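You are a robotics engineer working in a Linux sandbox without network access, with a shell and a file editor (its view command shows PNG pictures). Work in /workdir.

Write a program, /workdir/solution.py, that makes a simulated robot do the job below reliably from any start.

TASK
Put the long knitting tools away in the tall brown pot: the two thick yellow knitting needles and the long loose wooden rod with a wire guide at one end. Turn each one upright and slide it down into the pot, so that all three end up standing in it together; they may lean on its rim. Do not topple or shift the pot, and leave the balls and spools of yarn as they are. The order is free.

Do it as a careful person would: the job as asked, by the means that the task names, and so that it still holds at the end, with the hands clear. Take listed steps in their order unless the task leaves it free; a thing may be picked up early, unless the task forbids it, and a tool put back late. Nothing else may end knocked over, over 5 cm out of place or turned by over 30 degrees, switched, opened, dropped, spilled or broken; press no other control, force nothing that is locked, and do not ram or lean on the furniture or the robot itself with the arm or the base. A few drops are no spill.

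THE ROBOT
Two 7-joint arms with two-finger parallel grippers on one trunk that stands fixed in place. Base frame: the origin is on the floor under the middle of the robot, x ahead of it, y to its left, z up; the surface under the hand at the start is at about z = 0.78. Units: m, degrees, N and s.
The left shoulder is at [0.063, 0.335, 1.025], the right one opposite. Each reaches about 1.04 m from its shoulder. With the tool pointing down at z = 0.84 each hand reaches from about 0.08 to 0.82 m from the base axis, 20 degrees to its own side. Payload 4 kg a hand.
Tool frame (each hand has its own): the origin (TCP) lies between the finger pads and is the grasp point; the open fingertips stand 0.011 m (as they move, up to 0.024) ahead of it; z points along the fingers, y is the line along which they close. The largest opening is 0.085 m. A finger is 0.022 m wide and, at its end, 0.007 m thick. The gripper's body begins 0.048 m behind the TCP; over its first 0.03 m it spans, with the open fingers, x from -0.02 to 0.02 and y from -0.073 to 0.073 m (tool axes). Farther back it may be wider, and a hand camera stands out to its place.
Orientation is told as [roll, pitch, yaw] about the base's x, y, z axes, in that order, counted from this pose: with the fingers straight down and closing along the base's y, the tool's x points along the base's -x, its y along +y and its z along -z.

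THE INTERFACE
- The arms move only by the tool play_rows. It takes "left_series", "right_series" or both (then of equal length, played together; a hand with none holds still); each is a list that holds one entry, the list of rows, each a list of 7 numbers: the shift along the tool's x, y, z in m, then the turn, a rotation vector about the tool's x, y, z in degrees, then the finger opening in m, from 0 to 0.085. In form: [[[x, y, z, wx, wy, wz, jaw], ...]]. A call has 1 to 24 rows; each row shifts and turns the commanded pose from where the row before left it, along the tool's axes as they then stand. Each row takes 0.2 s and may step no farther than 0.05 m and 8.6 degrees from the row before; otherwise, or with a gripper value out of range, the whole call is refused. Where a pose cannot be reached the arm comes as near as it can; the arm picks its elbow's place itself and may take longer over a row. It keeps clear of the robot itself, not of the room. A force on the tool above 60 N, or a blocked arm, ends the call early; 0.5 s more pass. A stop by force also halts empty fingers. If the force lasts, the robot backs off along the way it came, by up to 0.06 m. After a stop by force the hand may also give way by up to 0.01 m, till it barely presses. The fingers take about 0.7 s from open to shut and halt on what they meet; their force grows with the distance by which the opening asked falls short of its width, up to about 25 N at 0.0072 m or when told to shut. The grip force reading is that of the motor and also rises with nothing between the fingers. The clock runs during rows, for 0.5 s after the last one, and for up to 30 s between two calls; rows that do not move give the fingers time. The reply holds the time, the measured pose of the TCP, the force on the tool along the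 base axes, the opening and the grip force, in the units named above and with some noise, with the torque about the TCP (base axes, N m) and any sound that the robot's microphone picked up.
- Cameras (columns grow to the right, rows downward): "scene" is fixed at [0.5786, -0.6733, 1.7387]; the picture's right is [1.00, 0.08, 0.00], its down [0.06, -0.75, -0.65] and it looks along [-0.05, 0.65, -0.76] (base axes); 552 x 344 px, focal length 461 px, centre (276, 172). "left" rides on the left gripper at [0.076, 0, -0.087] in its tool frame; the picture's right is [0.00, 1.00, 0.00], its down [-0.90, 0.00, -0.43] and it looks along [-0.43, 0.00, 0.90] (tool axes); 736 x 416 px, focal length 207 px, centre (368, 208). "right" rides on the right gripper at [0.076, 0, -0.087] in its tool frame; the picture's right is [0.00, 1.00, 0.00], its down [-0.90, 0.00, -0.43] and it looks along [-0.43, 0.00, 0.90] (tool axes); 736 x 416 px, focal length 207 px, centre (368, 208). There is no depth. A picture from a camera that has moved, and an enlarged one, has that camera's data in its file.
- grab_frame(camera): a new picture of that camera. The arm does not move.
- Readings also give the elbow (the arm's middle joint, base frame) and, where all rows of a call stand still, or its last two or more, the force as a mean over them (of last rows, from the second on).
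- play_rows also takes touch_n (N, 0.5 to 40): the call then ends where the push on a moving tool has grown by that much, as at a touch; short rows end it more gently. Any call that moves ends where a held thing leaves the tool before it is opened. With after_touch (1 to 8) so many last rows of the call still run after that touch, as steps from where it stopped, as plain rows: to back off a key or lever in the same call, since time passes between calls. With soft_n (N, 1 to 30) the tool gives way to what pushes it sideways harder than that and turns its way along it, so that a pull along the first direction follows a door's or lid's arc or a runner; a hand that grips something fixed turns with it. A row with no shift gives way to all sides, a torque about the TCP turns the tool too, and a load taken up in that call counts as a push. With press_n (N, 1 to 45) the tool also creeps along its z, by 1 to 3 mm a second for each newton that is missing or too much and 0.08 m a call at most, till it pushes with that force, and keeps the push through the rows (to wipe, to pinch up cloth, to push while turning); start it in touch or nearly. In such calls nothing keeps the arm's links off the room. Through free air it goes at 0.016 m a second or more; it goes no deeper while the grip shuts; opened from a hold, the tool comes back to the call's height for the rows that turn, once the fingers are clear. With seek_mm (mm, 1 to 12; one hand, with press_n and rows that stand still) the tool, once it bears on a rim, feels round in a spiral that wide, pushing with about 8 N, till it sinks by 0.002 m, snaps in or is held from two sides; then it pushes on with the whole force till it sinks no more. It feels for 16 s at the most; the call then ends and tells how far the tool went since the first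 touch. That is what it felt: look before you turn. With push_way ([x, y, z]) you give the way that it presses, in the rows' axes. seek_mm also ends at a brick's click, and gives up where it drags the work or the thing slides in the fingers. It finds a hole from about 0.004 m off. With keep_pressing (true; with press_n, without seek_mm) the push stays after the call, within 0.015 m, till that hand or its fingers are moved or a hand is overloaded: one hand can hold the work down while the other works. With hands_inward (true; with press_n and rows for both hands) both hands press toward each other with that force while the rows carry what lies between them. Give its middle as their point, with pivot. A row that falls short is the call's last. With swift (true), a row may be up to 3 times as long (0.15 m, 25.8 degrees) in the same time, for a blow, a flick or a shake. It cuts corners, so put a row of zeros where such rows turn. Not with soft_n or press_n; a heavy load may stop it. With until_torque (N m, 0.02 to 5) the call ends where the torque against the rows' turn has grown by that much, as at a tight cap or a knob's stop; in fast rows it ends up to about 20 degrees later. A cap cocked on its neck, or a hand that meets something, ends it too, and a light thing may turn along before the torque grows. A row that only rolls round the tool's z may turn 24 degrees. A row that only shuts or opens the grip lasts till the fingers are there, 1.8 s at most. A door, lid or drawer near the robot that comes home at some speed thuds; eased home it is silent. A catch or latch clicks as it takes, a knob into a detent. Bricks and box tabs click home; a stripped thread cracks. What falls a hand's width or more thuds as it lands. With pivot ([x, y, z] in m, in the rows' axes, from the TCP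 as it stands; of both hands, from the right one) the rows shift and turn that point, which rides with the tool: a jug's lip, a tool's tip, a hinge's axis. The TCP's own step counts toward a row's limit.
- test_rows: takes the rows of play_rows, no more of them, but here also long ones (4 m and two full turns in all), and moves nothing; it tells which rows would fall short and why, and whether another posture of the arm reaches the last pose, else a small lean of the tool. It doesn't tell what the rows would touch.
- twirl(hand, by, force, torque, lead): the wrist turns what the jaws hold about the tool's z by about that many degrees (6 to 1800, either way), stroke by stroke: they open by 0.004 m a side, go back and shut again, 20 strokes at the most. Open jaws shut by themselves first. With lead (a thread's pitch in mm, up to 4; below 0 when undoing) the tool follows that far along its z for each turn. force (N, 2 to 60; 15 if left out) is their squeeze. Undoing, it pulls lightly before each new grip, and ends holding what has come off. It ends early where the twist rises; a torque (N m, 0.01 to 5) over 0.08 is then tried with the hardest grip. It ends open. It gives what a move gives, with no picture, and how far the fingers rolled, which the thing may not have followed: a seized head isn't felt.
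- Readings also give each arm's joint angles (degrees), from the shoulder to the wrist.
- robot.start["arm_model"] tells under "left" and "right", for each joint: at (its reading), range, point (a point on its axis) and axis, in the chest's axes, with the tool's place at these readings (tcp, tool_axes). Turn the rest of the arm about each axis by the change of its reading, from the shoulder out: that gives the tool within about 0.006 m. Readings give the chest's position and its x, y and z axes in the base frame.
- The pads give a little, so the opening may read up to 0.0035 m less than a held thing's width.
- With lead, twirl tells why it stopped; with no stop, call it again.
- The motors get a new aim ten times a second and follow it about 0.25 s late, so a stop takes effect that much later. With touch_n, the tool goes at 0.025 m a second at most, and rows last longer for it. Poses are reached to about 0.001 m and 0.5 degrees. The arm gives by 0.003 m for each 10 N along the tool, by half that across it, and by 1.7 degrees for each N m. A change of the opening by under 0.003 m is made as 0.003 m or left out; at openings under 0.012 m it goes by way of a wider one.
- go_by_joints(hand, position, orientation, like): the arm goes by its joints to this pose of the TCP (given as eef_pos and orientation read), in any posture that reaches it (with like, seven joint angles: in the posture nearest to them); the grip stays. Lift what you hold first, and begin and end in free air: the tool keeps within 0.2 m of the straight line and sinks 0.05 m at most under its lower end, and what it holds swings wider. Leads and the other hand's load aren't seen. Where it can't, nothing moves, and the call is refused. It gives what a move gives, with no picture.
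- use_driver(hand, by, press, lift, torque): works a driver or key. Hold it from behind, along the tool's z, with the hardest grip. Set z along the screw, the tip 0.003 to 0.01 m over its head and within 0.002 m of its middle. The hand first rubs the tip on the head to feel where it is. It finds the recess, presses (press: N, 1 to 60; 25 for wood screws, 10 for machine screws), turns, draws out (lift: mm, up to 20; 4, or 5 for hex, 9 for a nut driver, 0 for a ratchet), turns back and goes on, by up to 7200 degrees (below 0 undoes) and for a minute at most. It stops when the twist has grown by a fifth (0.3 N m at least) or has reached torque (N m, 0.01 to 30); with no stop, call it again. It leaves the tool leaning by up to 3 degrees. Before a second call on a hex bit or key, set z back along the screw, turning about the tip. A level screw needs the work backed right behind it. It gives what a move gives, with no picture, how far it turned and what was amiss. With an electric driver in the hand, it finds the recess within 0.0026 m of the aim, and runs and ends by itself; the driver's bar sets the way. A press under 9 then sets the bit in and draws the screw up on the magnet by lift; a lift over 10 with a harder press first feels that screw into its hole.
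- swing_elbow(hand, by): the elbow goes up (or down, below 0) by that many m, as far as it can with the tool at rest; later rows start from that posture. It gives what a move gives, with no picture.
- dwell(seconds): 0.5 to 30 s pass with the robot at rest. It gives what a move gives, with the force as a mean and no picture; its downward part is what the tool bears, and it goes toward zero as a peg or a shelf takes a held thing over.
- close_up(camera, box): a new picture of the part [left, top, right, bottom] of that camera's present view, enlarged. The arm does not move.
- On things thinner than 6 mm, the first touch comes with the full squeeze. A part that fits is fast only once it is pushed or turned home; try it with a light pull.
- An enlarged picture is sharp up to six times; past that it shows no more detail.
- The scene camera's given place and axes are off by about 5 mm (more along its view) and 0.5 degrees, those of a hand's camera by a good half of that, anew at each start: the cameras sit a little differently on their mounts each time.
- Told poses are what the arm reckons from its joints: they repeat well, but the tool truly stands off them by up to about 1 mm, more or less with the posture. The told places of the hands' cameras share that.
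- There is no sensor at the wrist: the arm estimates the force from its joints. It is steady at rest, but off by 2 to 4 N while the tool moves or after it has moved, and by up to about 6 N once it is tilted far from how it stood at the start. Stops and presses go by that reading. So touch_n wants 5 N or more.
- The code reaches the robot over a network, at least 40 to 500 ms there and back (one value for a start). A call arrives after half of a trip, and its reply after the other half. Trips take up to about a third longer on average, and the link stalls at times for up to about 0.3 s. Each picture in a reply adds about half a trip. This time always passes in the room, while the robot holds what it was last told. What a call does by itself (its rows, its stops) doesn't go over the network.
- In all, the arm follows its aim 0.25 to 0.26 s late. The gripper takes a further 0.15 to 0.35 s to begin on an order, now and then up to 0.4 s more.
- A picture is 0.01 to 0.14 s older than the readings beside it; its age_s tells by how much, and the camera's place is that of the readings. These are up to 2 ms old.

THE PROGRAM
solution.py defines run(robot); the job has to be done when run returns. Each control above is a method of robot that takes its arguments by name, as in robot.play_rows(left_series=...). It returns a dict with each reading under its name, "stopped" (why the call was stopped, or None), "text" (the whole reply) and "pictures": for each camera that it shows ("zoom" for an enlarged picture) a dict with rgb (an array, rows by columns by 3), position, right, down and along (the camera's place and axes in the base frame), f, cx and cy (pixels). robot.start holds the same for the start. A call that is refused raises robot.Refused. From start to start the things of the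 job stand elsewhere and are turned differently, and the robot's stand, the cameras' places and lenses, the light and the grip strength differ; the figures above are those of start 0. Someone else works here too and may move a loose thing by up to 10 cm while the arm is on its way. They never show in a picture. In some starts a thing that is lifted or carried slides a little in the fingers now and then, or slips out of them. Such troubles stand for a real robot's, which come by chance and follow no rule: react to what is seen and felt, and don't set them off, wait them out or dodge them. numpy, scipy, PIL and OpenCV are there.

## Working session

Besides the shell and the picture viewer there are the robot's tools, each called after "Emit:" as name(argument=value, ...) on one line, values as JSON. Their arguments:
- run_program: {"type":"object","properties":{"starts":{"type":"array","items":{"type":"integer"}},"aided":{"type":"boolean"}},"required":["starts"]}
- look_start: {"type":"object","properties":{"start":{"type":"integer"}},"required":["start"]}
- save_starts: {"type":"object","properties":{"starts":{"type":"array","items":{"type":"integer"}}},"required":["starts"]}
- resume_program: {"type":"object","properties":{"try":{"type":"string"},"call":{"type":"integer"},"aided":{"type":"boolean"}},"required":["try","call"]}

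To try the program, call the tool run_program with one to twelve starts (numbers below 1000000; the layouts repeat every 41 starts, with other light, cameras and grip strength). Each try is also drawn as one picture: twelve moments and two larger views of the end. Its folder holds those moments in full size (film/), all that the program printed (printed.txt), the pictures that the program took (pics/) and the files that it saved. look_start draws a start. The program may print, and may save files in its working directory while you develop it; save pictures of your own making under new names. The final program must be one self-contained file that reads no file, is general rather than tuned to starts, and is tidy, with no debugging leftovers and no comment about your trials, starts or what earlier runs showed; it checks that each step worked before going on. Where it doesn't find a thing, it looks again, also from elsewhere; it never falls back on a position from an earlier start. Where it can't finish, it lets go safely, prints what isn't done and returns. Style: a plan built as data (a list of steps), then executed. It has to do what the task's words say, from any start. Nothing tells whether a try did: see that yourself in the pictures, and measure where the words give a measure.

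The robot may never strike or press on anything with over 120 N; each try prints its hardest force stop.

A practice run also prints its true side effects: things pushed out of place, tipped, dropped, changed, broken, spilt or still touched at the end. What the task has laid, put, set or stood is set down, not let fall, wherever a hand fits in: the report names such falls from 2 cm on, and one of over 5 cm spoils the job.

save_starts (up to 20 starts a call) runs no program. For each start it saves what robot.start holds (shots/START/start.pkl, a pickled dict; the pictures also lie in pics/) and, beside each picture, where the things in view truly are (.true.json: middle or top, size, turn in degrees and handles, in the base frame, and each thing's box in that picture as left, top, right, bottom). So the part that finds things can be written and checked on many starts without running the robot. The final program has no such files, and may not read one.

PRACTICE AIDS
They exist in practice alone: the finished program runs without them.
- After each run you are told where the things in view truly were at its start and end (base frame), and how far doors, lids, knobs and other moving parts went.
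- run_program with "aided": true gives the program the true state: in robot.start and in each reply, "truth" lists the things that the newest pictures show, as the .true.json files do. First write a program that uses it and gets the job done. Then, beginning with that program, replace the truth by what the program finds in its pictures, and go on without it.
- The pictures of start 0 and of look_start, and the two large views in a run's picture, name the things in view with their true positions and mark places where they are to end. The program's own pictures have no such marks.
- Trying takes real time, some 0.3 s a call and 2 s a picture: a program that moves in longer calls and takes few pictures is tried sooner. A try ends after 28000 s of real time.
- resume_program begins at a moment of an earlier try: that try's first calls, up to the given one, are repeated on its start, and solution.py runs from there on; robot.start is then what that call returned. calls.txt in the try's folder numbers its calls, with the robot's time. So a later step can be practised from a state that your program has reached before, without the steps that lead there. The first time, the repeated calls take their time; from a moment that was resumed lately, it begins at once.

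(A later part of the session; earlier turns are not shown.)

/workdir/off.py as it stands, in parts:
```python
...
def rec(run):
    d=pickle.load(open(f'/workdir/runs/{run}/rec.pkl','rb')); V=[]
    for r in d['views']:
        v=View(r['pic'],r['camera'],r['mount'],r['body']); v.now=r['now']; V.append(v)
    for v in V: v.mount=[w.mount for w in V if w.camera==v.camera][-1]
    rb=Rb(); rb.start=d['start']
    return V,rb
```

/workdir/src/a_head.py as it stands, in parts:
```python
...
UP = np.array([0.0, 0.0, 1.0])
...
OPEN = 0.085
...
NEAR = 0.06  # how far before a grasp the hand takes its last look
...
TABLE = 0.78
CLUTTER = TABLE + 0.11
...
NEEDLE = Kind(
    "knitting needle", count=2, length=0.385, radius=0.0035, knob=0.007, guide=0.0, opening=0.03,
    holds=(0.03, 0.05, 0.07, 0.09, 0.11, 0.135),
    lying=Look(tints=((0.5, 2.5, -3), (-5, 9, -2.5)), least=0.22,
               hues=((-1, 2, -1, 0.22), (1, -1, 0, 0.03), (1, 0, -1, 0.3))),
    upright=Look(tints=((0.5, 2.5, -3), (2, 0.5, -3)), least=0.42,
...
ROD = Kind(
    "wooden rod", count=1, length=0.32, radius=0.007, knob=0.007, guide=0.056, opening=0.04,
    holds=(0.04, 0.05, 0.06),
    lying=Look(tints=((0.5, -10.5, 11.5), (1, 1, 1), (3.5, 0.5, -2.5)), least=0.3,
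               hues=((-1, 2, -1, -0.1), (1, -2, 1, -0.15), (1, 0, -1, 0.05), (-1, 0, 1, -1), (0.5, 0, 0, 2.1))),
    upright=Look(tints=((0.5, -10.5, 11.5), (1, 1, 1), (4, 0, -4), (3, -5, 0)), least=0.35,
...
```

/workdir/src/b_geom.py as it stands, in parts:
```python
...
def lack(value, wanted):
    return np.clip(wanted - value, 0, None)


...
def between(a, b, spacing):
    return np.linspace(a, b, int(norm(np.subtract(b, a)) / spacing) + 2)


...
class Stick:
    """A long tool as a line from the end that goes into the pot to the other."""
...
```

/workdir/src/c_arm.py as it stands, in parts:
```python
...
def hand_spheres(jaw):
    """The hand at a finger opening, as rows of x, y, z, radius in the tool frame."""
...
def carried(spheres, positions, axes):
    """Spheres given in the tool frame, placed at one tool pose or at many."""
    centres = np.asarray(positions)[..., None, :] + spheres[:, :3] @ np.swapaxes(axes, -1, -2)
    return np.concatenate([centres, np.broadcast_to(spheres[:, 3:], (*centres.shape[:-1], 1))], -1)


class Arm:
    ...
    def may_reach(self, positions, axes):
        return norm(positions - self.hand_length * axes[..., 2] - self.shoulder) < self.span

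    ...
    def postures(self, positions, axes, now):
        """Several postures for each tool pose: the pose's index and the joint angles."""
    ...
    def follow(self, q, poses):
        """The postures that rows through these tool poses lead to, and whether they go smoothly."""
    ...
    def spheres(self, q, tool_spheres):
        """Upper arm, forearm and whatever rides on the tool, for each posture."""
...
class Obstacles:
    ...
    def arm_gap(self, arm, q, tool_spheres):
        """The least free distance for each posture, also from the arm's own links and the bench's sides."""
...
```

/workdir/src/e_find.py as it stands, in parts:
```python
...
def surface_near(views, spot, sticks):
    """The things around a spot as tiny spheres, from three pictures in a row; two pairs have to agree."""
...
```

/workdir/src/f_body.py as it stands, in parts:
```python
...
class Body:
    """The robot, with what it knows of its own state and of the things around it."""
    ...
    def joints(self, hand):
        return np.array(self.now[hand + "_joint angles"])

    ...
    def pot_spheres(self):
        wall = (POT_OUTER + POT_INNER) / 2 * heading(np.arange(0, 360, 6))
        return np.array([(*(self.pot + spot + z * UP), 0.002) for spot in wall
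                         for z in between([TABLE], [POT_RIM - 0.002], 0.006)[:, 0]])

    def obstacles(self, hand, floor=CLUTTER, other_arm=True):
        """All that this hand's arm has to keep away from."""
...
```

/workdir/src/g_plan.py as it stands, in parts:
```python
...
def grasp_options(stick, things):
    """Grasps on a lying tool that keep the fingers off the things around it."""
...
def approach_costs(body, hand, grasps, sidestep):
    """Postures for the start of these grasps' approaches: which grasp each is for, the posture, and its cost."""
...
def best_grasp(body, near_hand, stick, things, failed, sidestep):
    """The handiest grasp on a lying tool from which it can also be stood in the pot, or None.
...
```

Emit:
run_program(starts=[30,83,86,89,92,95,98,101])

```text
start 30: the program ran to its end; ended at 450 s after 243 calls; force stops 0; side effects: none; picture: runs/021_start30/film.png
truly, at the start (base frame, m): thick knitting needle middle [0.914, -0.082, 0.862], turned 137.0 degrees; needle pot middle [0.49, -0.26, 0.88], turned -90.0 degrees; thick knitting needle middle [0.887, -0.103, 0.844], turned -48.0 degrees; thread-guide mast middle [0.376, -0.016, 0.785], turned -65.0 degrees
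truly, at the end (base frame, m): thick knitting needle middle [0.518, -0.283, 0.979], turned -142.0 degrees; needle pot middle [0.49, -0.26, 0.88], turned -90.0 degrees; thick knitting needle middle [0.464, -0.282, 0.975], turned 41.0 degrees; thread-guide mast middle [0.487, -0.237, 0.94], turned 10.0 degrees; lever of the button press middle [0.593, 0.632, 1.087], turned to -0.0 degrees (shut 0.0, open 62.0); ram of the button press middle [0.65, 0.655, 0.961], slid to 0.0 (shut 0.0, open 0.048)
truly, parts that move: lever of the button press turns from 0 (shut) to 62 (open) degrees: -0 at the start, -0 to -0 on the way, -0 at the end; row key of the counter slides from 0 (shut) to 2 (open) mm: -0 at the start, -0 to -0 on the way, -0 at the end; zero key of the counter slides from 0 (shut) to 2 (open) mm: -0 at the start, -0 to -0 on the way, -0 at the end; ram of the button press slides from 0 (shut) to 48 (open) mm: 0 at the start, 0 to 0 on the way, 0 at the end; kitchen scale tare button slides from 0 (shut) to 2 (open) mm: -0 at the start, -0 to -0 on the way, -0 at the end
Setback: the right hand met something near the knitting needle.
REFUSED left [ -4.787   37.7954 -13.0195  72.8132 -57.5379  89.4972  46.4911] [  7.026   68.4908 -21.6389  54.8265 -72.8758  92.2944  27.3822]
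REFUSED left [  1.1195  53.1431 -17.3292  63.8199 -65.2068  90.8958  36.9367] [  7.026   68.4908 -21.6389  54.8265 -72.8758  92.2944  27.3822]
All three tools stand in the pot.

start 83: the program ran to its end; ended at 329 s after 194 calls; force stops 0; side effects: none; picture: runs/021_start83/film.png
truly, at the start (base frame, m): thick knitting needle middle [0.914, 0.018, 0.862], turned 137.0 degrees; needle pot middle [0.49, -0.16, 0.88], turned -90.0 degrees; thick knitting needle middle [0.887, -0.003, 0.844], turned -48.0 degrees; thread-guide mast middle [0.376, 0.084, 0.785], turned -65.0 degrees
truly, at the end (base frame, m): thick knitting needle middle [0.523, -0.172, 0.978], turned -127.0 degrees; needle pot middle [0.49, -0.16, 0.88], turned -90.0 degrees; thick knitting needle middle [0.455, -0.153, 0.98], turned 71.0 degrees; thread-guide mast middle [0.484, -0.14, 0.941], turned 5.0 degrees; lever of the button press middle [0.593, 0.732, 1.087], turned to -0.0 degrees (shut 0.0, open 62.0)
truly, parts that move: kitchen scale tare button slides from 0 (shut) to 2 (open) mm: -0 at the start, -0 to -0 on the way, -0 at the end; lever of the button press turns from 0 (shut) to 62 (open) degrees: -0 at the start, -0 to -0 on the way, -0 at the end
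All three tools stand in the pot.

start 86: the program ran to its end; ended at 326 s after 192 calls; force stops 0; side effects: none; picture: runs/021_start86/film.png
truly, at the start (base frame, m): thick knitting needle middle [0.864, 0.018, 0.862], turned 137.0 degrees; needle pot middle [0.44, -0.16, 0.88], turned -90.0 degrees; thick knitting needle middle [0.837, -0.003, 0.844], turned -48.0 degrees; thread-guide mast middle [0.326, 0.084, 0.785], turned -65.0 degrees; ball of ladder ribbon middle [0.613, 0.104, 0.833], turned 75.0 degrees; spool of waxed cord middle [0.645, 0.206, 0.815], turned 153.0 degrees
truly, at the end (base frame, m): thick knitting needle middle [0.469, -0.181, 0.979], turned -116.0 degrees; needle pot middle [0.44, -0.16, 0.88], turned -90.0 degrees; thick knitting needle middle [0.405, -0.156, 0.98], turned 67.0 degrees; thread-guide mast middle [0.435, -0.136, 0.94], turned -18.0 degrees; lever of the button press middle [0.543, 0.732, 1.087], turned to -0.0 degrees (shut 0.0, open 62.0)
truly, parts that move: kitchen scale tare button slides from 0 (shut) to 2 (open) mm: -0 at the start, -0 to -0 on the way, -0 at the end; lever of the button press turns from 0 (shut) to 62 (open) degrees: -0 at the start, -0 to -0 on the way, -0 at the end
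All three tools stand in the pot.

start 89: the program ran to its end; ended at 363 s after 194 calls; force stops 0; side effects: none; picture: runs/021_start89/film.png
truly, at the start (base frame, m): thick knitting needle middle [0.864, 0.018, 0.862], turned 137.0 degrees; needle pot middle [0.44, -0.16, 0.88], turned -90.0 degrees; thick knitting needle middle [0.837, -0.003, 0.844], turned -48.0 degrees; thread-guide mast middle [0.326, 0.084, 0.785], turned -65.0 degrees; ball of ladder ribbon middle [0.613, 0.104, 0.833], turned 75.0 degrees
truly, at the end (base frame, m): thick knitting needle middle [0.468, -0.183, 0.979], turned -113.0 degrees; needle pot middle [0.44, -0.16, 0.88], turned -90.0 degrees; thick knitting needle middle [0.414, -0.182, 0.975], turned 40.0 degrees; thread-guide mast middle [0.437, -0.135, 0.94], turned -13.0 degrees
truly, parts that move: kitchen scale tare button slides from 0 (shut) to 2 (open) mm: -0 at the start, -0 to -0 on the way, -0 at the end; lever of the button press turns from 0 (shut) to 62 (open) degrees: -0 at the start, -0 to -0 on the way, -0 at the end
All three tools stand in the pot.

start 92: the program ran to its end; ended at 382 s after 234 calls; force stops 0; side effects: none; picture: runs/021_start92/film.png
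truly, at the start (base frame, m): thick knitting needle middle [0.914, -0.082, 0.862], turned 137.0 degrees; needle pot middle [0.49, -0.26, 0.88], turned -90.0 degrees; thick knitting needle middle [0.887, -0.103, 0.844], turned -48.0 degrees; thread-guide mast middle [0.376, -0.016, 0.785], turned -65.0 degrees
truly, at the end (base frame, m): thick knitting needle middle [0.516, -0.282, 0.974], turned -141.0 degrees; needle pot middle [0.49, -0.26, 0.88], turned -90.0 degrees; thick knitting needle middle [0.521, -0.277, 0.98], turned 45.0 degrees; thread-guide mast middle [0.467, -0.251, 0.942], turned 55.0 degrees; lever of the button press middle [0.593, 0.632, 1.087], turned to -0.0 degrees (shut 0.0, open 62.0); ram of the button press middle [0.65, 0.655, 0.961], slid to 0.0 (shut 0.0, open 0.048)
truly, parts that move: lever of the button press turns from 0 (shut) to 62 (open) degrees: -0 at the start, -0 to -0 on the way, -0 at the end; row key of the counter slides from 0 (shut) to 2 (open) mm: -0 at the start, -0 to -0 on the way, -0 at the end; zero key of the counter slides from 0 (shut) to 2 (open) mm: -0 at the start, -0 to -0 on the way, -0 at the end; kitchen scale tare button slides from 0 (shut) to 2 (open) mm: -0 at the start, -0 to -0 on the way, -0 at the end; ram of the button press slides from 0 (shut) to 48 (open) mm: 0 at the start, 0 to 0 on the way, 0 at the end
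Setback: no grasp on the knitting needle was found.
REFUSED left [ -3.4266  37.6286 -10.7306  72.8419 -58.6094  90.2015  46.7454] [  7.8467  68.1571 -19.4613  54.8837 -74.6188  93.303   27.6909]
REFUSED left [  2.2101  52.8928 -15.0959  63.8628 -66.6141  91.7523  37.2181] [  7.8467  68.1571 -19.4613  54.8837 -74.6188  93.303   27.6909]
All three tools stand in the pot.

start 95: the program ran to its end; ended at 318 s after 192 calls; force stops 0; side effects: none; picture: runs/021_start95/film.png
truly, at the start (base frame, m): thick knitting needle middle [0.864, 0.018, 0.862], turned 137.0 degrees; needle pot middle [0.44, -0.16, 0.88], turned -90.0 degrees; thick knitting needle middle [0.837, -0.003, 0.844], turned -48.0 degrees; thread-guide mast middle [0.326, 0.084, 0.785], turned -65.0 degrees; ball of ladder ribbon middle [0.613, 0.104, 0.833], turned 75.0 degrees
truly, at the end (base frame, m): thick knitting needle middle [0.473, -0.173, 0.98], turned -40.0 degrees; needle pot middle [0.44, -0.16, 0.88], turned -90.0 degrees; thick knitting needle middle [0.405, -0.152, 0.977], turned 74.0 degrees; thread-guide mast middle [0.442, -0.138, 0.94], turned -18.0 degrees; lever of the button press middle [0.543, 0.732, 1.087], turned to -0.0 degrees (shut 0.0, open 62.0)
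truly, parts that move: kitchen scale tare button slides from 0 (shut) to 2 (open) mm: -0 at the start, -0 to -0 on the way, -0 at the end; lever of the button press turns from 0 (shut) to 62 (open) degrees: -0 at the start, -0 to -0 on the way, -0 at the end
All three tools stand in the pot.

start 98: the program ran to its end; ended at 376 s after 196 calls; force stops 0; side effects: none; picture: runs/021_start98/film.png
truly, at the start (base frame, m): thick knitting needle middle [0.864, -0.032, 0.862], turned 137.0 degrees; needle pot middle [0.44, -0.21, 0.88], turned -90.0 degrees; thick knitting needle middle [0.837, -0.053, 0.844], turned -48.0 degrees; thread-guide mast middle [0.326, 0.034, 0.785], turned -65.0 degrees
truly, at the end (base frame, m): thick knitting needle middle [0.466, -0.231, 0.974], turned -128.0 degrees; needle pot middle [0.44, -0.21, 0.88], turned -90.0 degrees; thick knitting needle middle [0.472, -0.225, 0.979], turned 10.0 degrees; thread-guide mast middle [0.423, -0.196, 0.942], turned 54.0 degrees; lever of the button press middle [0.543, 0.682, 1.087], turned to -0.0 degrees (shut 0.0, open 62.0); ram of the button press middle [0.6, 0.705, 0.961], slid to 0.0 (shut 0.0, open 0.048)
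truly, parts that move: kitchen scale tare button slides from 0 (shut) to 2 (open) mm: -0 at the start, -0 to -0 on the way, -0 at the end; lever of the button press turns from 0 (shut) to 62 (open) degrees: -0 at the start, -0 to -0 on the way, -0 at the end; ram of the button press slides from 0 (shut) to 48 (open) mm: 0 at the start, 0 to 0 on the way, 0 at the end
All three tools stand in the pot.

start 101: the program ran to its end; ended at 310 s after 192 calls; force stops 0; side effects: none; picture: runs/021_start101/film.png
truly, at the start (base frame, m): thick knitting needle middle [0.964, 0.068, 0.862], turned 137.0 degrees; needle pot middle [0.54, -0.11, 0.88], turned -90.0 degrees; thick knitting needle middle [0.937, 0.047, 0.844], turned -48.0 degrees; thread-guide mast middle [0.426, 0.134, 0.785], turned -65.0 degrees
truly, at the end (base frame, m): thick knitting needle middle [0.574, -0.122, 0.98], turned -112.0 degrees; needle pot middle [0.54, -0.11, 0.88], turned -90.0 degrees; thick knitting needle middle [0.526, -0.143, 0.979], turned 81.0 degrees; thread-guide mast middle [0.515, -0.108, 0.94], turned 72.0 degrees
truly, parts that move: kitchen scale tare button slides from 0 (shut) to 2 (open) mm: -0 at the start, -0 to -0 on the way, -0 at the end; lever of the button press turns from 0 (shut) to 62 (open) degrees: -0 at the start, -0 to -0 on the way, -0 at the end
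All three tools stand in the pot.
```

```bash
cd /workdir && for k in 30 92; do echo == $k; grep -v "guesses\|marks\|pot score" runs/021_start$k/log.txt | cut -c1-230 | head -90 | grep -v "STEP \(lift\|carry\|watch\|lower\|let_go\|confirm\)\|glance\|way in\|down \[\| pot \[" ; done
```

```text
== 30
[6 cpu 8] lying <woo foot [0.528 0.042 0.789] top [ 0.236 -0.093  0.788] h -155 el -0> <kni foot [1.053 0.059 0.867] top [ 0.785 -0.215  0.859] h -134 el -1> <kni foot [1.049 0.006 0.894] top [ 0.74  -0.201  0.8  ] h -146 el -14>
[6 cpu 8] STEP choose 22.2
[6 cpu 10] grasp right (35, 1, 0.05)  down 0.81 own 0.39 total 0.61 [ -6.0624  41.521   -3.3721  69.2858 -33.1724  49.2132  67.1962]
[6 cpu 10] STEP look_closely 22.2
[6 cpu 10] tight [ 0.0617 -0.0053]
[9 cpu 12] close <kni foot [ 0.779 -0.222  0.855] top [1.047 0.053 0.866] h 46 el 2> <kni foot [ 1.04  -0.001  0.893] top [ 0.732 -0.207  0.79 ] h -146 el -16>
[9 cpu 15] grasp right (35, 1, 0.05)  down 0.8 own 0.46 total 0.47 [ -7.3668  40.938   -3.992   71.0982 -33.9387  48.5435  69.1169]
[9 cpu 15] STEP take 46.3
[9 cpu 15] tight [-0.0065 -0.0151]
[10 cpu 15] recheck 0.8 [0.0009 0.0033 0.0001] [0.0022 0.002  0.0001]
[10 cpu 15] left [ 0.0004 -0.0007 -0.0004] 0.006176792343479459
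[10 cpu 15] width 0.0067
[13 cpu 16] held <kni foot [ 0.492 -0.259  1.027] top [ 0.491 -0.259  1.411] h -117 el 90> [-0.0001  0.0004 -0.0085] [-0.0009  0.0009 -0.0085]
[15 cpu 17] stopped right 106.4 stopped in row 12 (right hand): the force on the tool changed by as much as was asked; the commanded pose now lies on the row's line, as far along as  [-0.2, 2.8, -0.6]
[19 cpu 17] standing <kni foot [ 0.481 -0.252  0.8  ] top [ 0.558 -0.317  1.17 ] h -40 el 75> [1, 0]
[19 cpu 17] STEP choose 122.7
[19 cpu 19] grasp right (12, 1, 0.05) low down 0.81 own 3.38 total 4.99 [-22.3784  61.1305 -45.4954  38.8519   4.1454  79.5449  33.6816]
[19 cpu 19] STEP look_closely 122.7
[19 cpu 19] tight [ 0.0728 -0.0443]
[22 cpu 21] close <kni foot [ 0.732 -0.207  0.786] top [ 1.04  -0.005  0.895] h 33 el 17>
[22 cpu 23] grasp right (25, 1, 0.05) low down 0.69 own 3.3 total 4.57 [-19.0129  46.8354  -6.0383  69.6702 -47.6602  63.4315  69.4849]
[22 cpu 23] STEP take 145.2
[22 cpu 23] tight [-0.0439 -0.0612]
[23 cpu 23] recheck 0.86 [ 0.0006 -0.0007 -0.0004] [-0.0001  0.0002  0.0001]
[23 cpu 23] stopped right 163.2 stopped in row 16 (right hand): the force on the tool changed by as much as was asked; the commanded pose now lies on the row's line, as far along as  [0.3, 0.5, 2.3]
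[23 cpu 23] left [-0.0031 -0.0095  0.006 ] 0.028153085786525946
[23 cpu 23] SETBACK the right hand met something near the knitting needle
[25 cpu 24] tight [-0.0168  0.0727]
[30 cpu 28] standing <kni foot [ 0.481 -0.25   0.797] top [ 0.555 -0.316  1.168] h -42 el 75> [1, 0]
[30 cpu 29] lying <woo foot [0.525 0.041 0.789] top [ 0.234 -0.094  0.788] h -155 el -0> <kni foot [1.052 0.005 0.896] top [ 0.743 -0.201  0.796] h -146 el -15>
[30 cpu 29] STEP choose 215.4
[30 cpu 31] grasp right (12, 1, 0.11)  down 0.87 own 0.49 total 0.84 [14.588  40.8895 -1.3981 69.6331  6.036  40.2174 14.3941]
[30 cpu 31] STEP look_closely 215.4
[33 cpu 32] close <kni foot [ 0.732 -0.208  0.796] top [ 1.042 -0.003  0.891] h 33 el 14>
[33 cpu 35] grasp right (25, 1, 0.09)  down 0.61 own 2.29 total 3.67 [-25.133   65.6274 -34.0091  38.7168 -22.4742  76.8993  45.1575]
[33 cpu 35] STEP take 238.0
[33 cpu 35] tight [ 0.046 -0.064]
[34 cpu 35] recheck 0.87 [-0.0016  0.0017  0.0016] [ 0.0015 -0.0016 -0.0015]
[34 cpu 35] stopped right 256.4 stopped in row 15 (right hand): the force on the tool changed by as much as was asked; the commanded pose now lies on the row's line, as far along as  [-0.1, 1.5, 1.2]
[34 cpu 35] left [-0.0007 -0.0045  0.0044] 0.01778857014804475
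[34 cpu 35] width 0.0067
[37 cpu 37] held <kni foot [ 0.509 -0.276  1.023] top [ 0.487 -0.255  1.406] h 136 el 86> [ 0.0153 -0.0153 -0.0123] [-0.005   0.0056 -0.0134]
[39 cpu 38] stopped right 305.4 stopped in row 13 (right hand): the force on the tool changed by as much as was asked; the commanded pose now lies on the row's line, as far along as  [-0.1, 2.6, 0.3]
[43 cpu 39] standing <kni foot [ 0.508 -0.235  0.797] top [ 0.42  -0.327  1.159] h -134 el 71> <kni foot [ 0.48 -0.25  0.8 ] top [ 0.558 -0.315  1.17 ] h -39 el 75> [2, 0]
[43 cpu 39] STEP choose 323.2
[43 cpu 41] grasp left (0, 1, 0.04) low down 1.0 own 1.99 total 2.86 [ 69.5434  25.4261   9.9039  93.0433  -4.5646  61.9265 -83.1652]
[43 cpu 41] STEP look_closely 323.2
[46 cpu 42] close <woo foot [ 0.238 -0.09   0.789] top [0.529 0.045 0.789] h 25 el -0>
[46 cpu 44] grasp left (0, 1, 0.04) low down 1.0 own 1.99 total 2.37 [ 67.7169  25.349    8.2477  93.2943  -3.7907  61.6279 -83.1219]
[46 cpu 44] STEP take 348.7
[47 cpu 44] recheck 0.84 [-0.0035  0.0004 -0.    ] [-0.0027 -0.0013 -0.    ]
[47 cpu 44] stopped left 361.1 stopped in row 17 (left hand): the force on the tool changed by as much as was asked; the commanded pose now lies on the row's line, as far along as t [0.7, -2.6, 1.9]
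[47 cpu 44] left [ 0.0001 -0.0003 -0.0023] 0.016167053156708806
[47 cpu 44] width 0.0127
[47 cpu 44] tight [0.046  0.0151]
[47 cpu 45] tight [0.0154 0.0728]
== 92
[6 cpu 7] lying <woo foot [0.528 0.043 0.788] top [ 0.237 -0.092  0.788] h -155 el 0> <kni foot [1.049 0.056 0.868] top [ 0.781 -0.218  0.857] h -134 el -2> <kni foot [1.043 0.001 0.892] top [ 0.734 -0.206  0.797] h -146 el -14>
[6 cpu 7] STEP choose 19.7
[6 cpu 9] grasp right (35, 1, 0.05)  down 0.8 own 0.39 total 0.61 [  1.711   41.0678  12.7486  71.3141 -47.5199  53.4256  76.4075]
[6 cpu 9] STEP look_closely 19.7
[6 cpu 9] tight [ 0.0603 -0.0117]
[9 cpu 11] close <kni foot [1.045 0.052 0.866] top [ 0.778 -0.224  0.853] h -134 el -2> <kni foot [ 0.726 -0.211  0.786] top [ 1.033 -0.007  0.892] h 34 el 16>
[9 cpu 14] grasp right (35, 1, 0.03)  down 0.8 own 0.45 total 0.49 [ -2.2093  39.0966   9.2012  75.4778 -46.5915  51.832   79.4492]
[9 cpu 14] STEP take 47.0
[9 cpu 14] tight [-0.0118 -0.0342]
[10 cpu 14] recheck 0.72 [ 0.0002 -0.0002 -0.    ] [-0.0001  0.0001  0.    ]
[10 cpu 14] left [-0.0002  0.0004  0.0001] 0.0066552938705438346
[10 cpu 14] width 0.0068
[13 cpu 16] held <kni foot [ 0.495 -0.263  1.021] top [ 0.491 -0.261  1.405] h 145 el 89> [ 0.0036 -0.0024 -0.0144] [ 0.0001  0.0001 -0.0144]
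[15 cpu 16] stopped right 98.5 stopped in row 14 (right hand): the force on the tool changed by as much as was asked; the commanded pose now lies on the row's line, as far along as  [1.4, -1.0, 0.5]
[19 cpu 17] standing <kni foot [ 0.468 -0.237  0.797] top [ 0.568 -0.329  1.156] h -43 el 69> [1, 0]
[19 cpu 17] STEP choose 112.7
[19 cpu 19] grasp right (12, 1, 0.05) low down 0.81 own 3.1 total 4.78 [-23.7434  60.2096 -45.5425  41.4114   3.571   78.3343  34.2702]
[19 cpu 19] STEP look_closely 112.7
[19 cpu 19] tight [ 0.0728 -0.0443]
[22 cpu 20] close <kni foot [ 0.73  -0.209  0.787] top [ 1.037 -0.005  0.891] h 34 el 16>
[22 cpu 22] SETBACK no grasp on the knitting needle was found
[24 cpu 23] tight [-0.0444  0.0728]
[29 cpu 27] standing <kni foot [ 0.468 -0.238  0.797] top [ 0.567 -0.328  1.157] h -42 el 70> [1, 0]
[29 cpu 28] lying <woo foot [0.524 0.04  0.788] top [ 0.233 -0.094  0.788] h -155 el -0> <kni foot [1.05  0.004 0.895] top [ 0.741 -0.202  0.797] h -146 el -15>
[29 cpu 28] STEP choose 176.8
[29 cpu 30] grasp right (12, 1, 0.11)  down 0.87 own 0.49 total 0.89 [22.6391 40.9806 13.9473 69.9874 -9.8699 40.898  24.6763]
[29 cpu 30] STEP look_closely 176.8
[32 cpu 30] close <kni foot [ 0.73  -0.21   0.793] top [ 1.04  -0.005  0.89 ] h 33 el 15>
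[32 cpu 33] grasp right (25, 1, 0.11)  down 0.6 own 2.05 total 3.79 [-26.4828  70.9909 -53.4604  34.2211  -2.854   76.3983  37.4053]
[32 cpu 33] STEP take 198.3
[32 cpu 33] tight [ 0.0455 -0.058 ]
[33 cpu 33] recheck 0.88 [-0.0013  0.0014  0.0014] [ 0.0014 -0.0014 -0.0014]
[33 cpu 33] left [ 0.0013 -0.0005  0.0005] 0.012699294210796628
[33 cpu 33] width 0.0068
[36 cpu 37] held <kni foot [ 0.492 -0.263  1.017] top [ 0.493 -0.262  1.401] h 46 el 90> [ 0.0006 -0.0012 -0.0175] [ 0.0005 -0.0007 -0.0175]
[38 cpu 37] stopped right 260.5 stopped in row 15 (right hand): the force on the tool changed by as much as was asked; the commanded pose now lies on the row's line, as far along as  [0.2, -0.3, 2.3]
[42 cpu 38] standing <kni foot [ 0.471 -0.233  0.799] top [ 0.566 -0.332  1.158] h -46 el 69> <kni foot [ 0.5   -0.243  0.8  ] top [ 0.543 -0.32   1.174] h -61 el 77> [2, 0]
[42 cpu 38] STEP choose 276.3
[42 cpu 40] grasp right (0, 1, 0.05) low down 1.0 own 1.96 total 2.52 [ 46.6282  11.0969  -3.3639 114.3034   0.8168  54.5803 -25.5957]
[42 cpu 40] STEP look_closely 276.3
[45 cpu 41] close <woo foot [ 0.239 -0.091  0.788] top [0.53  0.044 0.786] h 25 el -0>
[45 cpu 42] grasp right (0, 1, 0.05) low down 1.0 own 1.96 total 2.17 [ 45.2397  12.053   -4.5099 113.1512   1.1511  54.8355 -25.5111]
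[45 cpu 42] STEP take 295.8
[46 cpu 42] recheck 0.85 [-0.0008  0.0017  0.    ] [ 0.0003 -0.0006 -0.    ]
[46 cpu 42] stopped right 306.6 stopped in row 17 (right hand): the force on the tool changed by as much as was asked; the commanded pose now lies on the row's line, as far along as  [0.6, 0.3, 1.4]
[46 cpu 42] left [ 0.0004  0.0001 -0.0044] 0.01412145315811586
[46 cpu 42] width 0.0127
[49 cpu 44] held <woo foot [ 0.494 -0.262  1.035] top [ 0.493 -0.262  1.355] h 154 el 90> [ 0.0023 -0.0019  0.0001] [ 0.002  -0.0011 -0.0009]
[51 cpu 44] stopped right 353.1 stopped in row 15 (right hand): the force on the tool changed by as much as was asked; the commanded pose now lies on the row's line, as far along as  [1.8, -0.5, 1.1]
```

View /workdir/runs/021_start30/film.png

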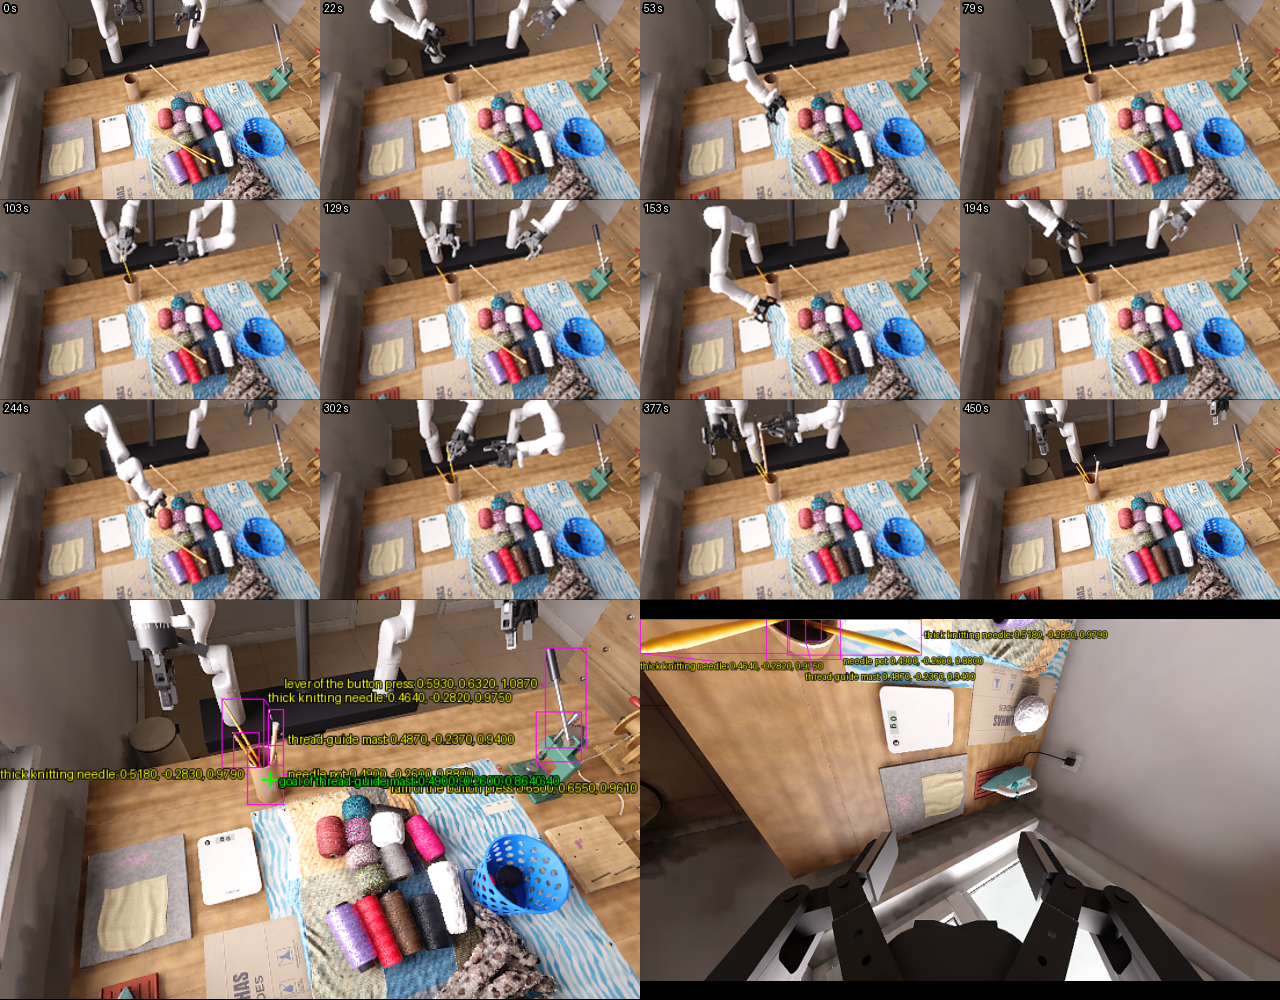

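```bash
cd /workdir && cat off.py && cat t38.py | head -50; ls -t t*.py | head
```

```text
import pickle,glob,time,numpy as np,os
np.set_printoptions(precision=3,suppress=True,linewidth=200)
def core(parts=('a_head','b_geom','c_arm','d_view','e_find','f_body','g_plan','h_job')):
    g={'__name__':'__main__','RECORD':lambda *a:0,'LOG':lambda *a:(print(*a) if os.environ.get('V') else None)}
    for p in parts:
        f=f'/workdir/src/{p}.py'
        if os.path.exists(f): exec(compile(open(f).read(),f,'exec'),g)
    return g
G=core(); globals().update({k:v for k,v in G.items() if not k.startswith('__')})
SETS=sorted(glob.glob('/workdir/runs/00[89]_*/data.pkl'))
def load(f,calib=True,n=7):
    d=pickle.load(open(f,'rb')); cal=Calibration(); V=[]
    for tag,cam,pic,body,truth in d['views']:
        v=View(pic,cam,cal.mounts[cam],body); v.tag=tag; V.append(v)
    c=f.replace('data.pkl','mount.pkl')
    if calib=='cache' and os.path.exists(c):
        for h,m in pickle.load(open(c,'rb')).items(): cal.mounts[h][:]=m
    elif calib:
        for v in V[:n]: cal.add(v)
        cal.solve(); pickle.dump(cal.mounts,open(c,'wb'))
    pot=np.array([x for x in d['truth'] if 'pot' in x['name']][0]['centre'])
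    return V,cal,pot-[.44,-.16,.88]

def truth_sticks(off):
    def mk(kind,c,h,sl):
        a=heading(h)*np.cos(np.radians(sl))+UP*np.sin(np.radians(sl)); c=np.array(c)+off
        f=c+a*(.201 if kind is NEEDLE else .15); return Stick(kind,f,f-a*kind.length)
    return mk(NEEDLE,(.864,.018,.862),46,1.6),mk(NEEDLE,(.837,-.003,.844),34.3,14.8),mk(ROD,(.332,.0765,.787),24.9,0)
def show(s,off=0):
    a=s.axis if s.axis[0]>0 else -s.axis
    return f"{s.middle-off} h={np.degrees(np.arctan2(a[1],a[0])):.1f} sl={np.degrees(np.arcsin(a[2])):.1f}"
class Rb:
    class Refused(Exception): pass
def rec(run):
    d=pickle.load(open(f'/workdir/runs/{run}/rec.pkl','rb')); V=[]
    for r in d['views']:
        v=View(r['pic'],r['camera'],r['mount'],r['body']); v.now=r['now']; V.append(v)
    for v in V: v.mount=[w.mount for w in V if w.camera==v.camera][-1]
    rb=Rb(); rb.start=d['start']
    return V,rb
from ev import *
import sys
for run in sorted(os.listdir('runs')):
    if run[:3] not in sys.argv[1:]: continue
    E=events(run); pots=np.array([e['pot'] for e in E if e['pot'] is not None])
    d=[round(min([o.offset(s) for o in e['lying'] if o.kind is s.kind],default=9),3) for e in E if e['what']=='close' for s in e['sticks']]
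    h=[np.round(1000*norm(e['tail'][0])).astype(int).item() for e in E if e['what']=='held']
    g=[np.round(1000*norm(e['tail'][0])).astype(int).item() for e in E if e['what']=='glance']
    print(run,'pot',np.round(np.ptp(pots,axis=0)[:2],3),'close',np.array(d),'held',h,'gl',g)
t52.py
t51.py
t50.py
t49.py
t48.py
t47b.py
t47.py
t43.py
t46.py
t45.py
```

```bash
cd /workdir && cat > t53.py <<'EOF'
from off import *
import matplotlib
EOF
python3 -c "import matplotlib" 2>&1; cat > t53.py <<'EOF'
from off import *
from PIL import Image
import collections
V,rb=rec('021_start92')
b=Body(rb); b.now=V[21].now; b.pot=np.array([.49,-.26,0])
b.standing=[Stick(NEEDLE,np.array([0.468,-0.237,0.797]),np.array([0.568,-0.329,1.156]))]
views=[V[19],V[21],V[20]]
for v in views: v.pot=b.pot
Image.fromarray(np.vstack([v.rgb for v in views])).save('v53.png')
s=Stick(NEEDLE,np.array([1.040,-0.003,0.892]),np.array([0.733,-0.207,0.791]))
rod=Stick(ROD,np.array([0.528,0.043,0.788]),np.array([0.237,-0.092,0.788]))
th=surface_near(views,s.top-0.05*s.axis,[s,rod])
print(len(th))
things=np.vstack([th,b.pot_spheres(),b.standing[0].spheres()])
opts=grasp_options(s,things)
print(len(opts),collections.Counter((o.stick is s,o.style[2],o.low) for o in opts))
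for o in sorted(opts,key=lambda o:o.cost)[:25]:
    if o.stick is s: 
        r=approach_costs(b,'right',[o],0.0); l=approach_costs(b,'left',[o],0.0)
        print(o.style,o.low,round(o.cost,2),o.axes[:,2],len(r),min([c for _,_,c in r],default=None),len(l))
g=best_grasp(b,'right',s,[th],[],0.0); print(g and (g.hand,g.style,g.cost))
# height map
P=th[:,:3]; img=np.zeros((250,250,3),np.uint8)
c=s.top
for p in P[np.argsort(P[:,2])]:
    u,v=((p[:2]-c[:2])/0.0012+80).astype(int)
    if 0<=u<249 and 0<=v<249: img[u:u+2,v:v+2]=cv2.applyColorMap(np.uint8([[np.clip((p[2]-.78)/.1*255,0,255)]]),cv2.COLORMAP_JET)[0,0][::-1]
for p in between(s.top,s.foot,0.01):
    u,v=((p[:2]-c[:2])/0.0012+80).astype(int)
    if 0<=u<249 and 0<=v<249: img[u,v]=255
Image.fromarray(img).resize((750,750),0).save('h53.png')
EOF
python3 t53.py
```

```text
Traceback (most recent call last):
  File "<string>", line 1, in <module>
    import matplotlib
ModuleNotFoundError: No module named 'matplotlib'
17864
370 Counter({(False, 0.03, np.False_): 70, (False, 0.05, np.False_): 70, (False, 0.07, np.False_): 70, (False, 0.09, np.False_): 70, (False, 0.11, np.False_): 34, (False, 0.11, np.True_): 24, (True, 0.135, np.False_): 20, (True, 0.03, np.True_): 4, (True, 0.11, np.True_): 4, (True, 0.11, np.False_): 2, (True, 0.135, np.True_): 2})
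(0, 1, 0.135) False 0.84 [-0.024  0.472 -0.881] 0 None 0
(12, 1, 0.135) False 0.87 [ 0.023  0.706 -0.708] 0 None 0
(0, 1, 0.135) False 0.9 [-0.147  0.608 -0.78 ] 0 None 0
(0, 1, 0.135) False 0.94 [ 0.22   0.146 -0.964] 0 None 0
(0, 1, 0.135) False 0.98 [ 0.1    0.316 -0.943] 0 None 0
(0, -1, 0.135) False 1.04 [-0.024  0.472 -0.881] 0 None 0
(12, -1, 0.135) False 1.07 [ 0.023  0.706 -0.708] 0 None 0
(0, -1, 0.135) False 1.1 [-0.147  0.608 -0.78 ] 0 None 0
(0, -1, 0.135) False 1.14 [ 0.22   0.146 -0.964] 0 None 0
(12, 1, 0.135) False 1.15 [ 0.144  0.573 -0.807] 0 None 0
(0, -1, 0.135) False 1.18 [ 0.1    0.316 -0.943] 0 None 0
(25, 1, 0.135) False 1.2 [ 0.206  0.777 -0.595] 0 None 0
(12, -1, 0.135) False 1.35 [ 0.144  0.573 -0.807] 0 None 0
(25, -1, 0.135) False 1.4 [ 0.206  0.777 -0.595] 0 None 0
(0, 1, 0.11) False 1.65 [-0.147  0.608 -0.78 ] 0 None 0
(0, 1, 0.135) False 1.83 [ 0.33  -0.03  -0.943] 0 None 0
None
```

View /workdir/v53.png

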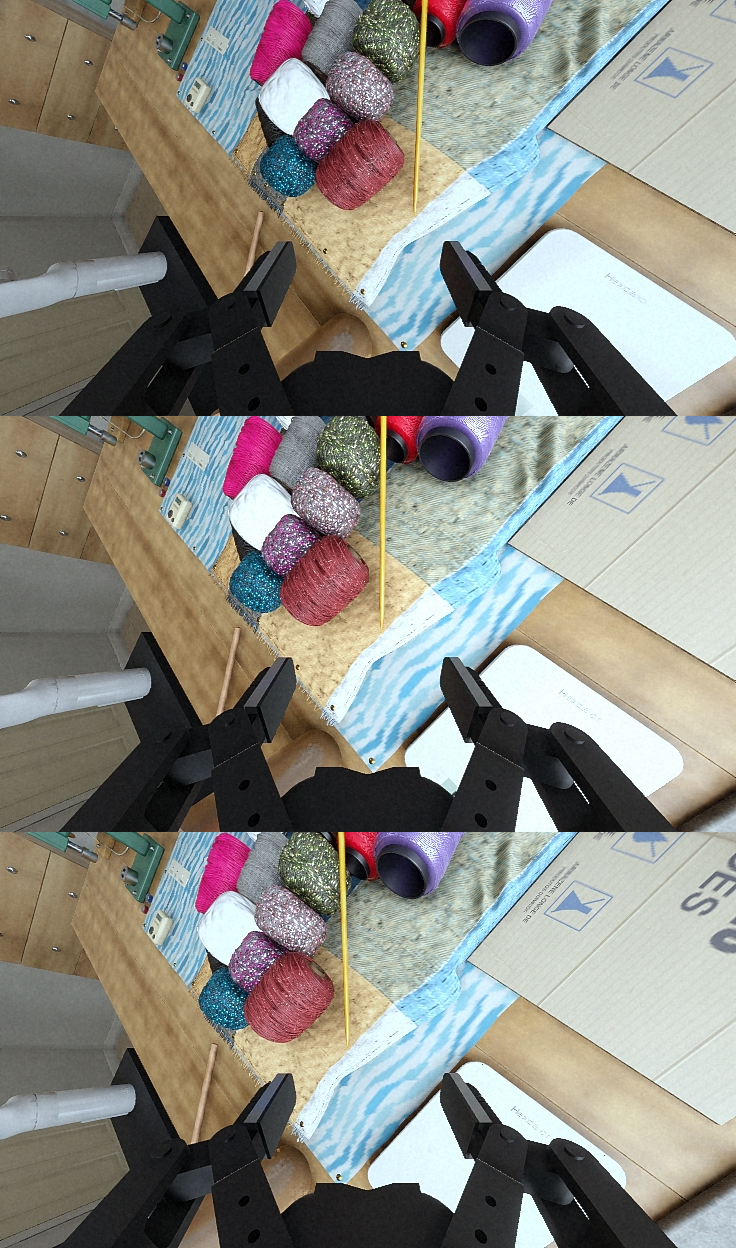

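View /workdir/h53.png

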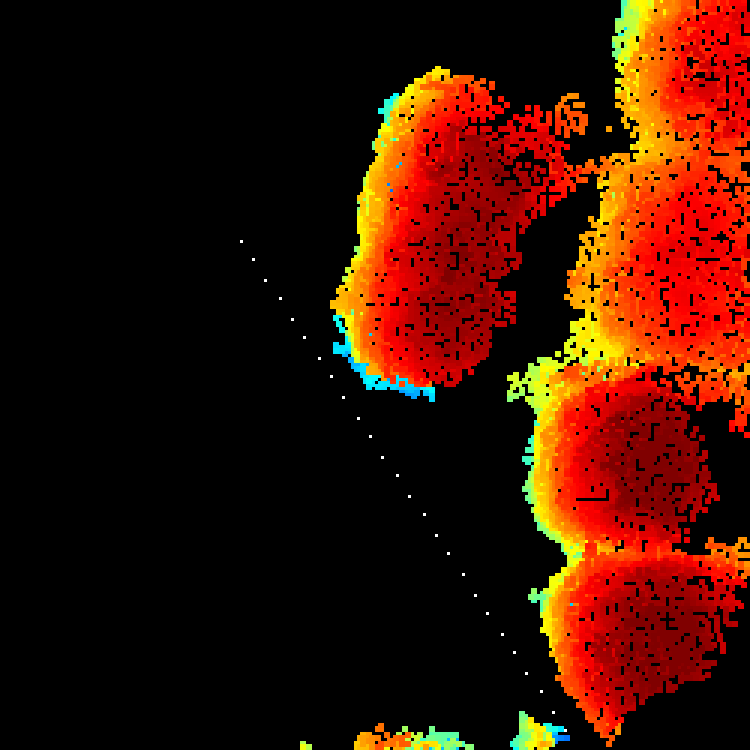

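```bash
cd /workdir && cat >> t53.py <<'EOF'
print('---')
def detail(body, hand, grasp):
    arm, now, tool = body.arms[hand], body.joints(hand), hand_spheres(OPEN)
    grasps=[grasp]; sidestep=0
    ends, axes = np.array([grasp.position for grasp in grasps]), np.array([grasp.axes for grasp in grasps])
    starts = ends - 0.14 * axes[..., 2]
    lowest = (carried(tool, starts, axes)[..., 2] - tool[:, 3]).min(1)
    starts += lack(lowest, CLUTTER + 0.04)[:, None] * UP
    index, q = arm.postures(starts, axes, now)
    print(hand,grasp.style,grasp.position,'reach',arm.may_reach(grasp.position,grasp.axes),len(q),end=' ')
    if not len(q): print(); return
    starts, ends, axes = starts[index], ends[index], axes[index]
    places = [*np.linspace(starts, ends - NEAR * axes[..., 2], 4)[1:], *(ends + z * UP for z in (0, 0.06, 0.12, 0.18))]
    trails, smooth = arm.follow(q, [(place, axes) for place in places])
    gap = body.obstacles(hand, TABLE - 0.05, other_arm=False).arm_gap(arm, trails, tool)
    print(smooth.astype(int),gap.min(1),gap.argmin(1))
for o in [o for o in sorted(opts,key=lambda o:o.cost) if o.stick is s][:32]:
    detail(b,'right',o)
EOF
python3 t53.py | sed -n '/---/,$p'
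```

```text
---
right (0, 1, 0.135) [ 0.842 -0.139  0.834] reach False 0 
right (12, 1, 0.135) [ 0.841 -0.141  0.832] reach False 0 
right (0, 1, 0.135) [ 0.843 -0.14   0.833] reach False 0 
right (0, 1, 0.135) [ 0.84  -0.136  0.834] reach True 3 [0 0 0] [ 0.005 -0.022 -0.038] [7 7 7]
right (0, 1, 0.135) [ 0.841 -0.137  0.834] reach False 0 
right (0, -1, 0.135) [ 0.842 -0.139  0.834] reach False 0 
right (12, -1, 0.135) [ 0.841 -0.141  0.832] reach False 0 
right (0, -1, 0.135) [ 0.843 -0.14   0.833] reach False 0 
right (0, -1, 0.135) [ 0.84  -0.136  0.834] reach True 3 [0 0 0] [-0.003  0.005 -0.035] [7 7 7]
right (12, 1, 0.135) [ 0.84  -0.14   0.833] reach False 0 
right (0, -1, 0.135) [ 0.841 -0.137  0.834] reach False 0 
right (25, 1, 0.135) [ 0.84  -0.141  0.831] reach True 7 [0 0 0 0 0 0 0] [-0.02  -0.02  -0.019 -0.028 -0.037 -0.021 -0.02 ] [7 7 7 6 6 7 7]
right (12, -1, 0.135) [ 0.84  -0.14   0.833] reach False 0 
right (25, -1, 0.135) [ 0.84  -0.141  0.831] reach True 3 [0 0 0] [-0.019 -0.037 -0.02 ] [7 6 7]
right (0, 1, 0.11) [ 0.823 -0.156  0.83 ] reach False 0 
right (0, 1, 0.135) [ 0.837 -0.135  0.839] reach True 7 [0 0 0 0 0 0 0] [0.06  0.056 0.065 0.055 0.046 0.018 0.046] [4 4 7 7 7 4 4]
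right (0, -1, 0.11) [ 0.823 -0.156  0.83 ] reach False 0 
right (25, 1, 0.135) [ 0.837 -0.143  0.836] reach True 7 [1 1 1 1 1 1 1] [-0.008 -0.003 -0.034 -0.048 -0.047 -0.008 -0.007] [6 6 5 4 2 0 6]
right (0, -1, 0.135) [ 0.837 -0.135  0.839] reach True 3 [0 0 0] [0.052 0.065 0.046] [7 7 7]
right (35, 1, 0.135) [ 0.839 -0.141  0.831] reach True 7 [1 1 1 1 1 1 1] [-0.01  -0.03  -0.002 -0.025 -0.046 -0.046 -0.012] [0 0 7 5 5 0 0]
right (25, -1, 0.135) [ 0.837 -0.143  0.836] reach True 4 [1 1 1 1] [-0.024 -0.034 -0.047 -0.007] [6 5 2 6]
right (35, -1, 0.135) [ 0.839 -0.141  0.831] reach True 3 [1 1 1] [-0.002 -0.046 -0.012] [7 5 0]
right (12, 1, 0.11) [ 0.821 -0.163  0.834] reach False 0 
right (0, 1, 0.11) [ 0.822 -0.158  0.838] reach False 0 
right (12, 1, 0.135) [ 0.836 -0.143  0.844] reach True 7 [0 0 0 0 0 0 0] [-0.051 -0.05  -0.024 -0.019 -0.019 -0.041 -0.048] [4 4 3 7 7 5 4]
right (12, -1, 0.11) [ 0.821 -0.163  0.834] reach False 0 
right (0, -1, 0.11) [ 0.822 -0.158  0.838] reach False 0 
right (12, -1, 0.135) [ 0.836 -0.143  0.844] reach True 4 [0 0 0 0] [-0.027 -0.024 -0.019 -0.048] [3 3 7 4]
right (12, 1, 0.03) [ 0.752 -0.199  0.817] reach True 7 [1 1 1 1 1 1 1] [-0.028 -0.026 -0.043 -0.041 -0.04  -0.008 -0.026] [5 5 4 3 3 0 5]
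right (0, 1, 0.03) [ 0.755 -0.197  0.818] reach True 7 [1 1 1 1 1 1 1] [-0.044 -0.044 -0.03  -0.013  0.003 -0.027 -0.039] [4 4 4 4 3 5 4]
right (12, -1, 0.03) [ 0.752 -0.199  0.817] reach True 4 [1 1 1 1] [-0.042 -0.043 -0.04  -0.026] [4 4 3 5]
right (0, -1, 0.03) [ 0.755 -0.197  0.818] reach True 4 [1 1 1 1] [-0.032 -0.03   0.003 -0.039] [4 4 3 4]
```

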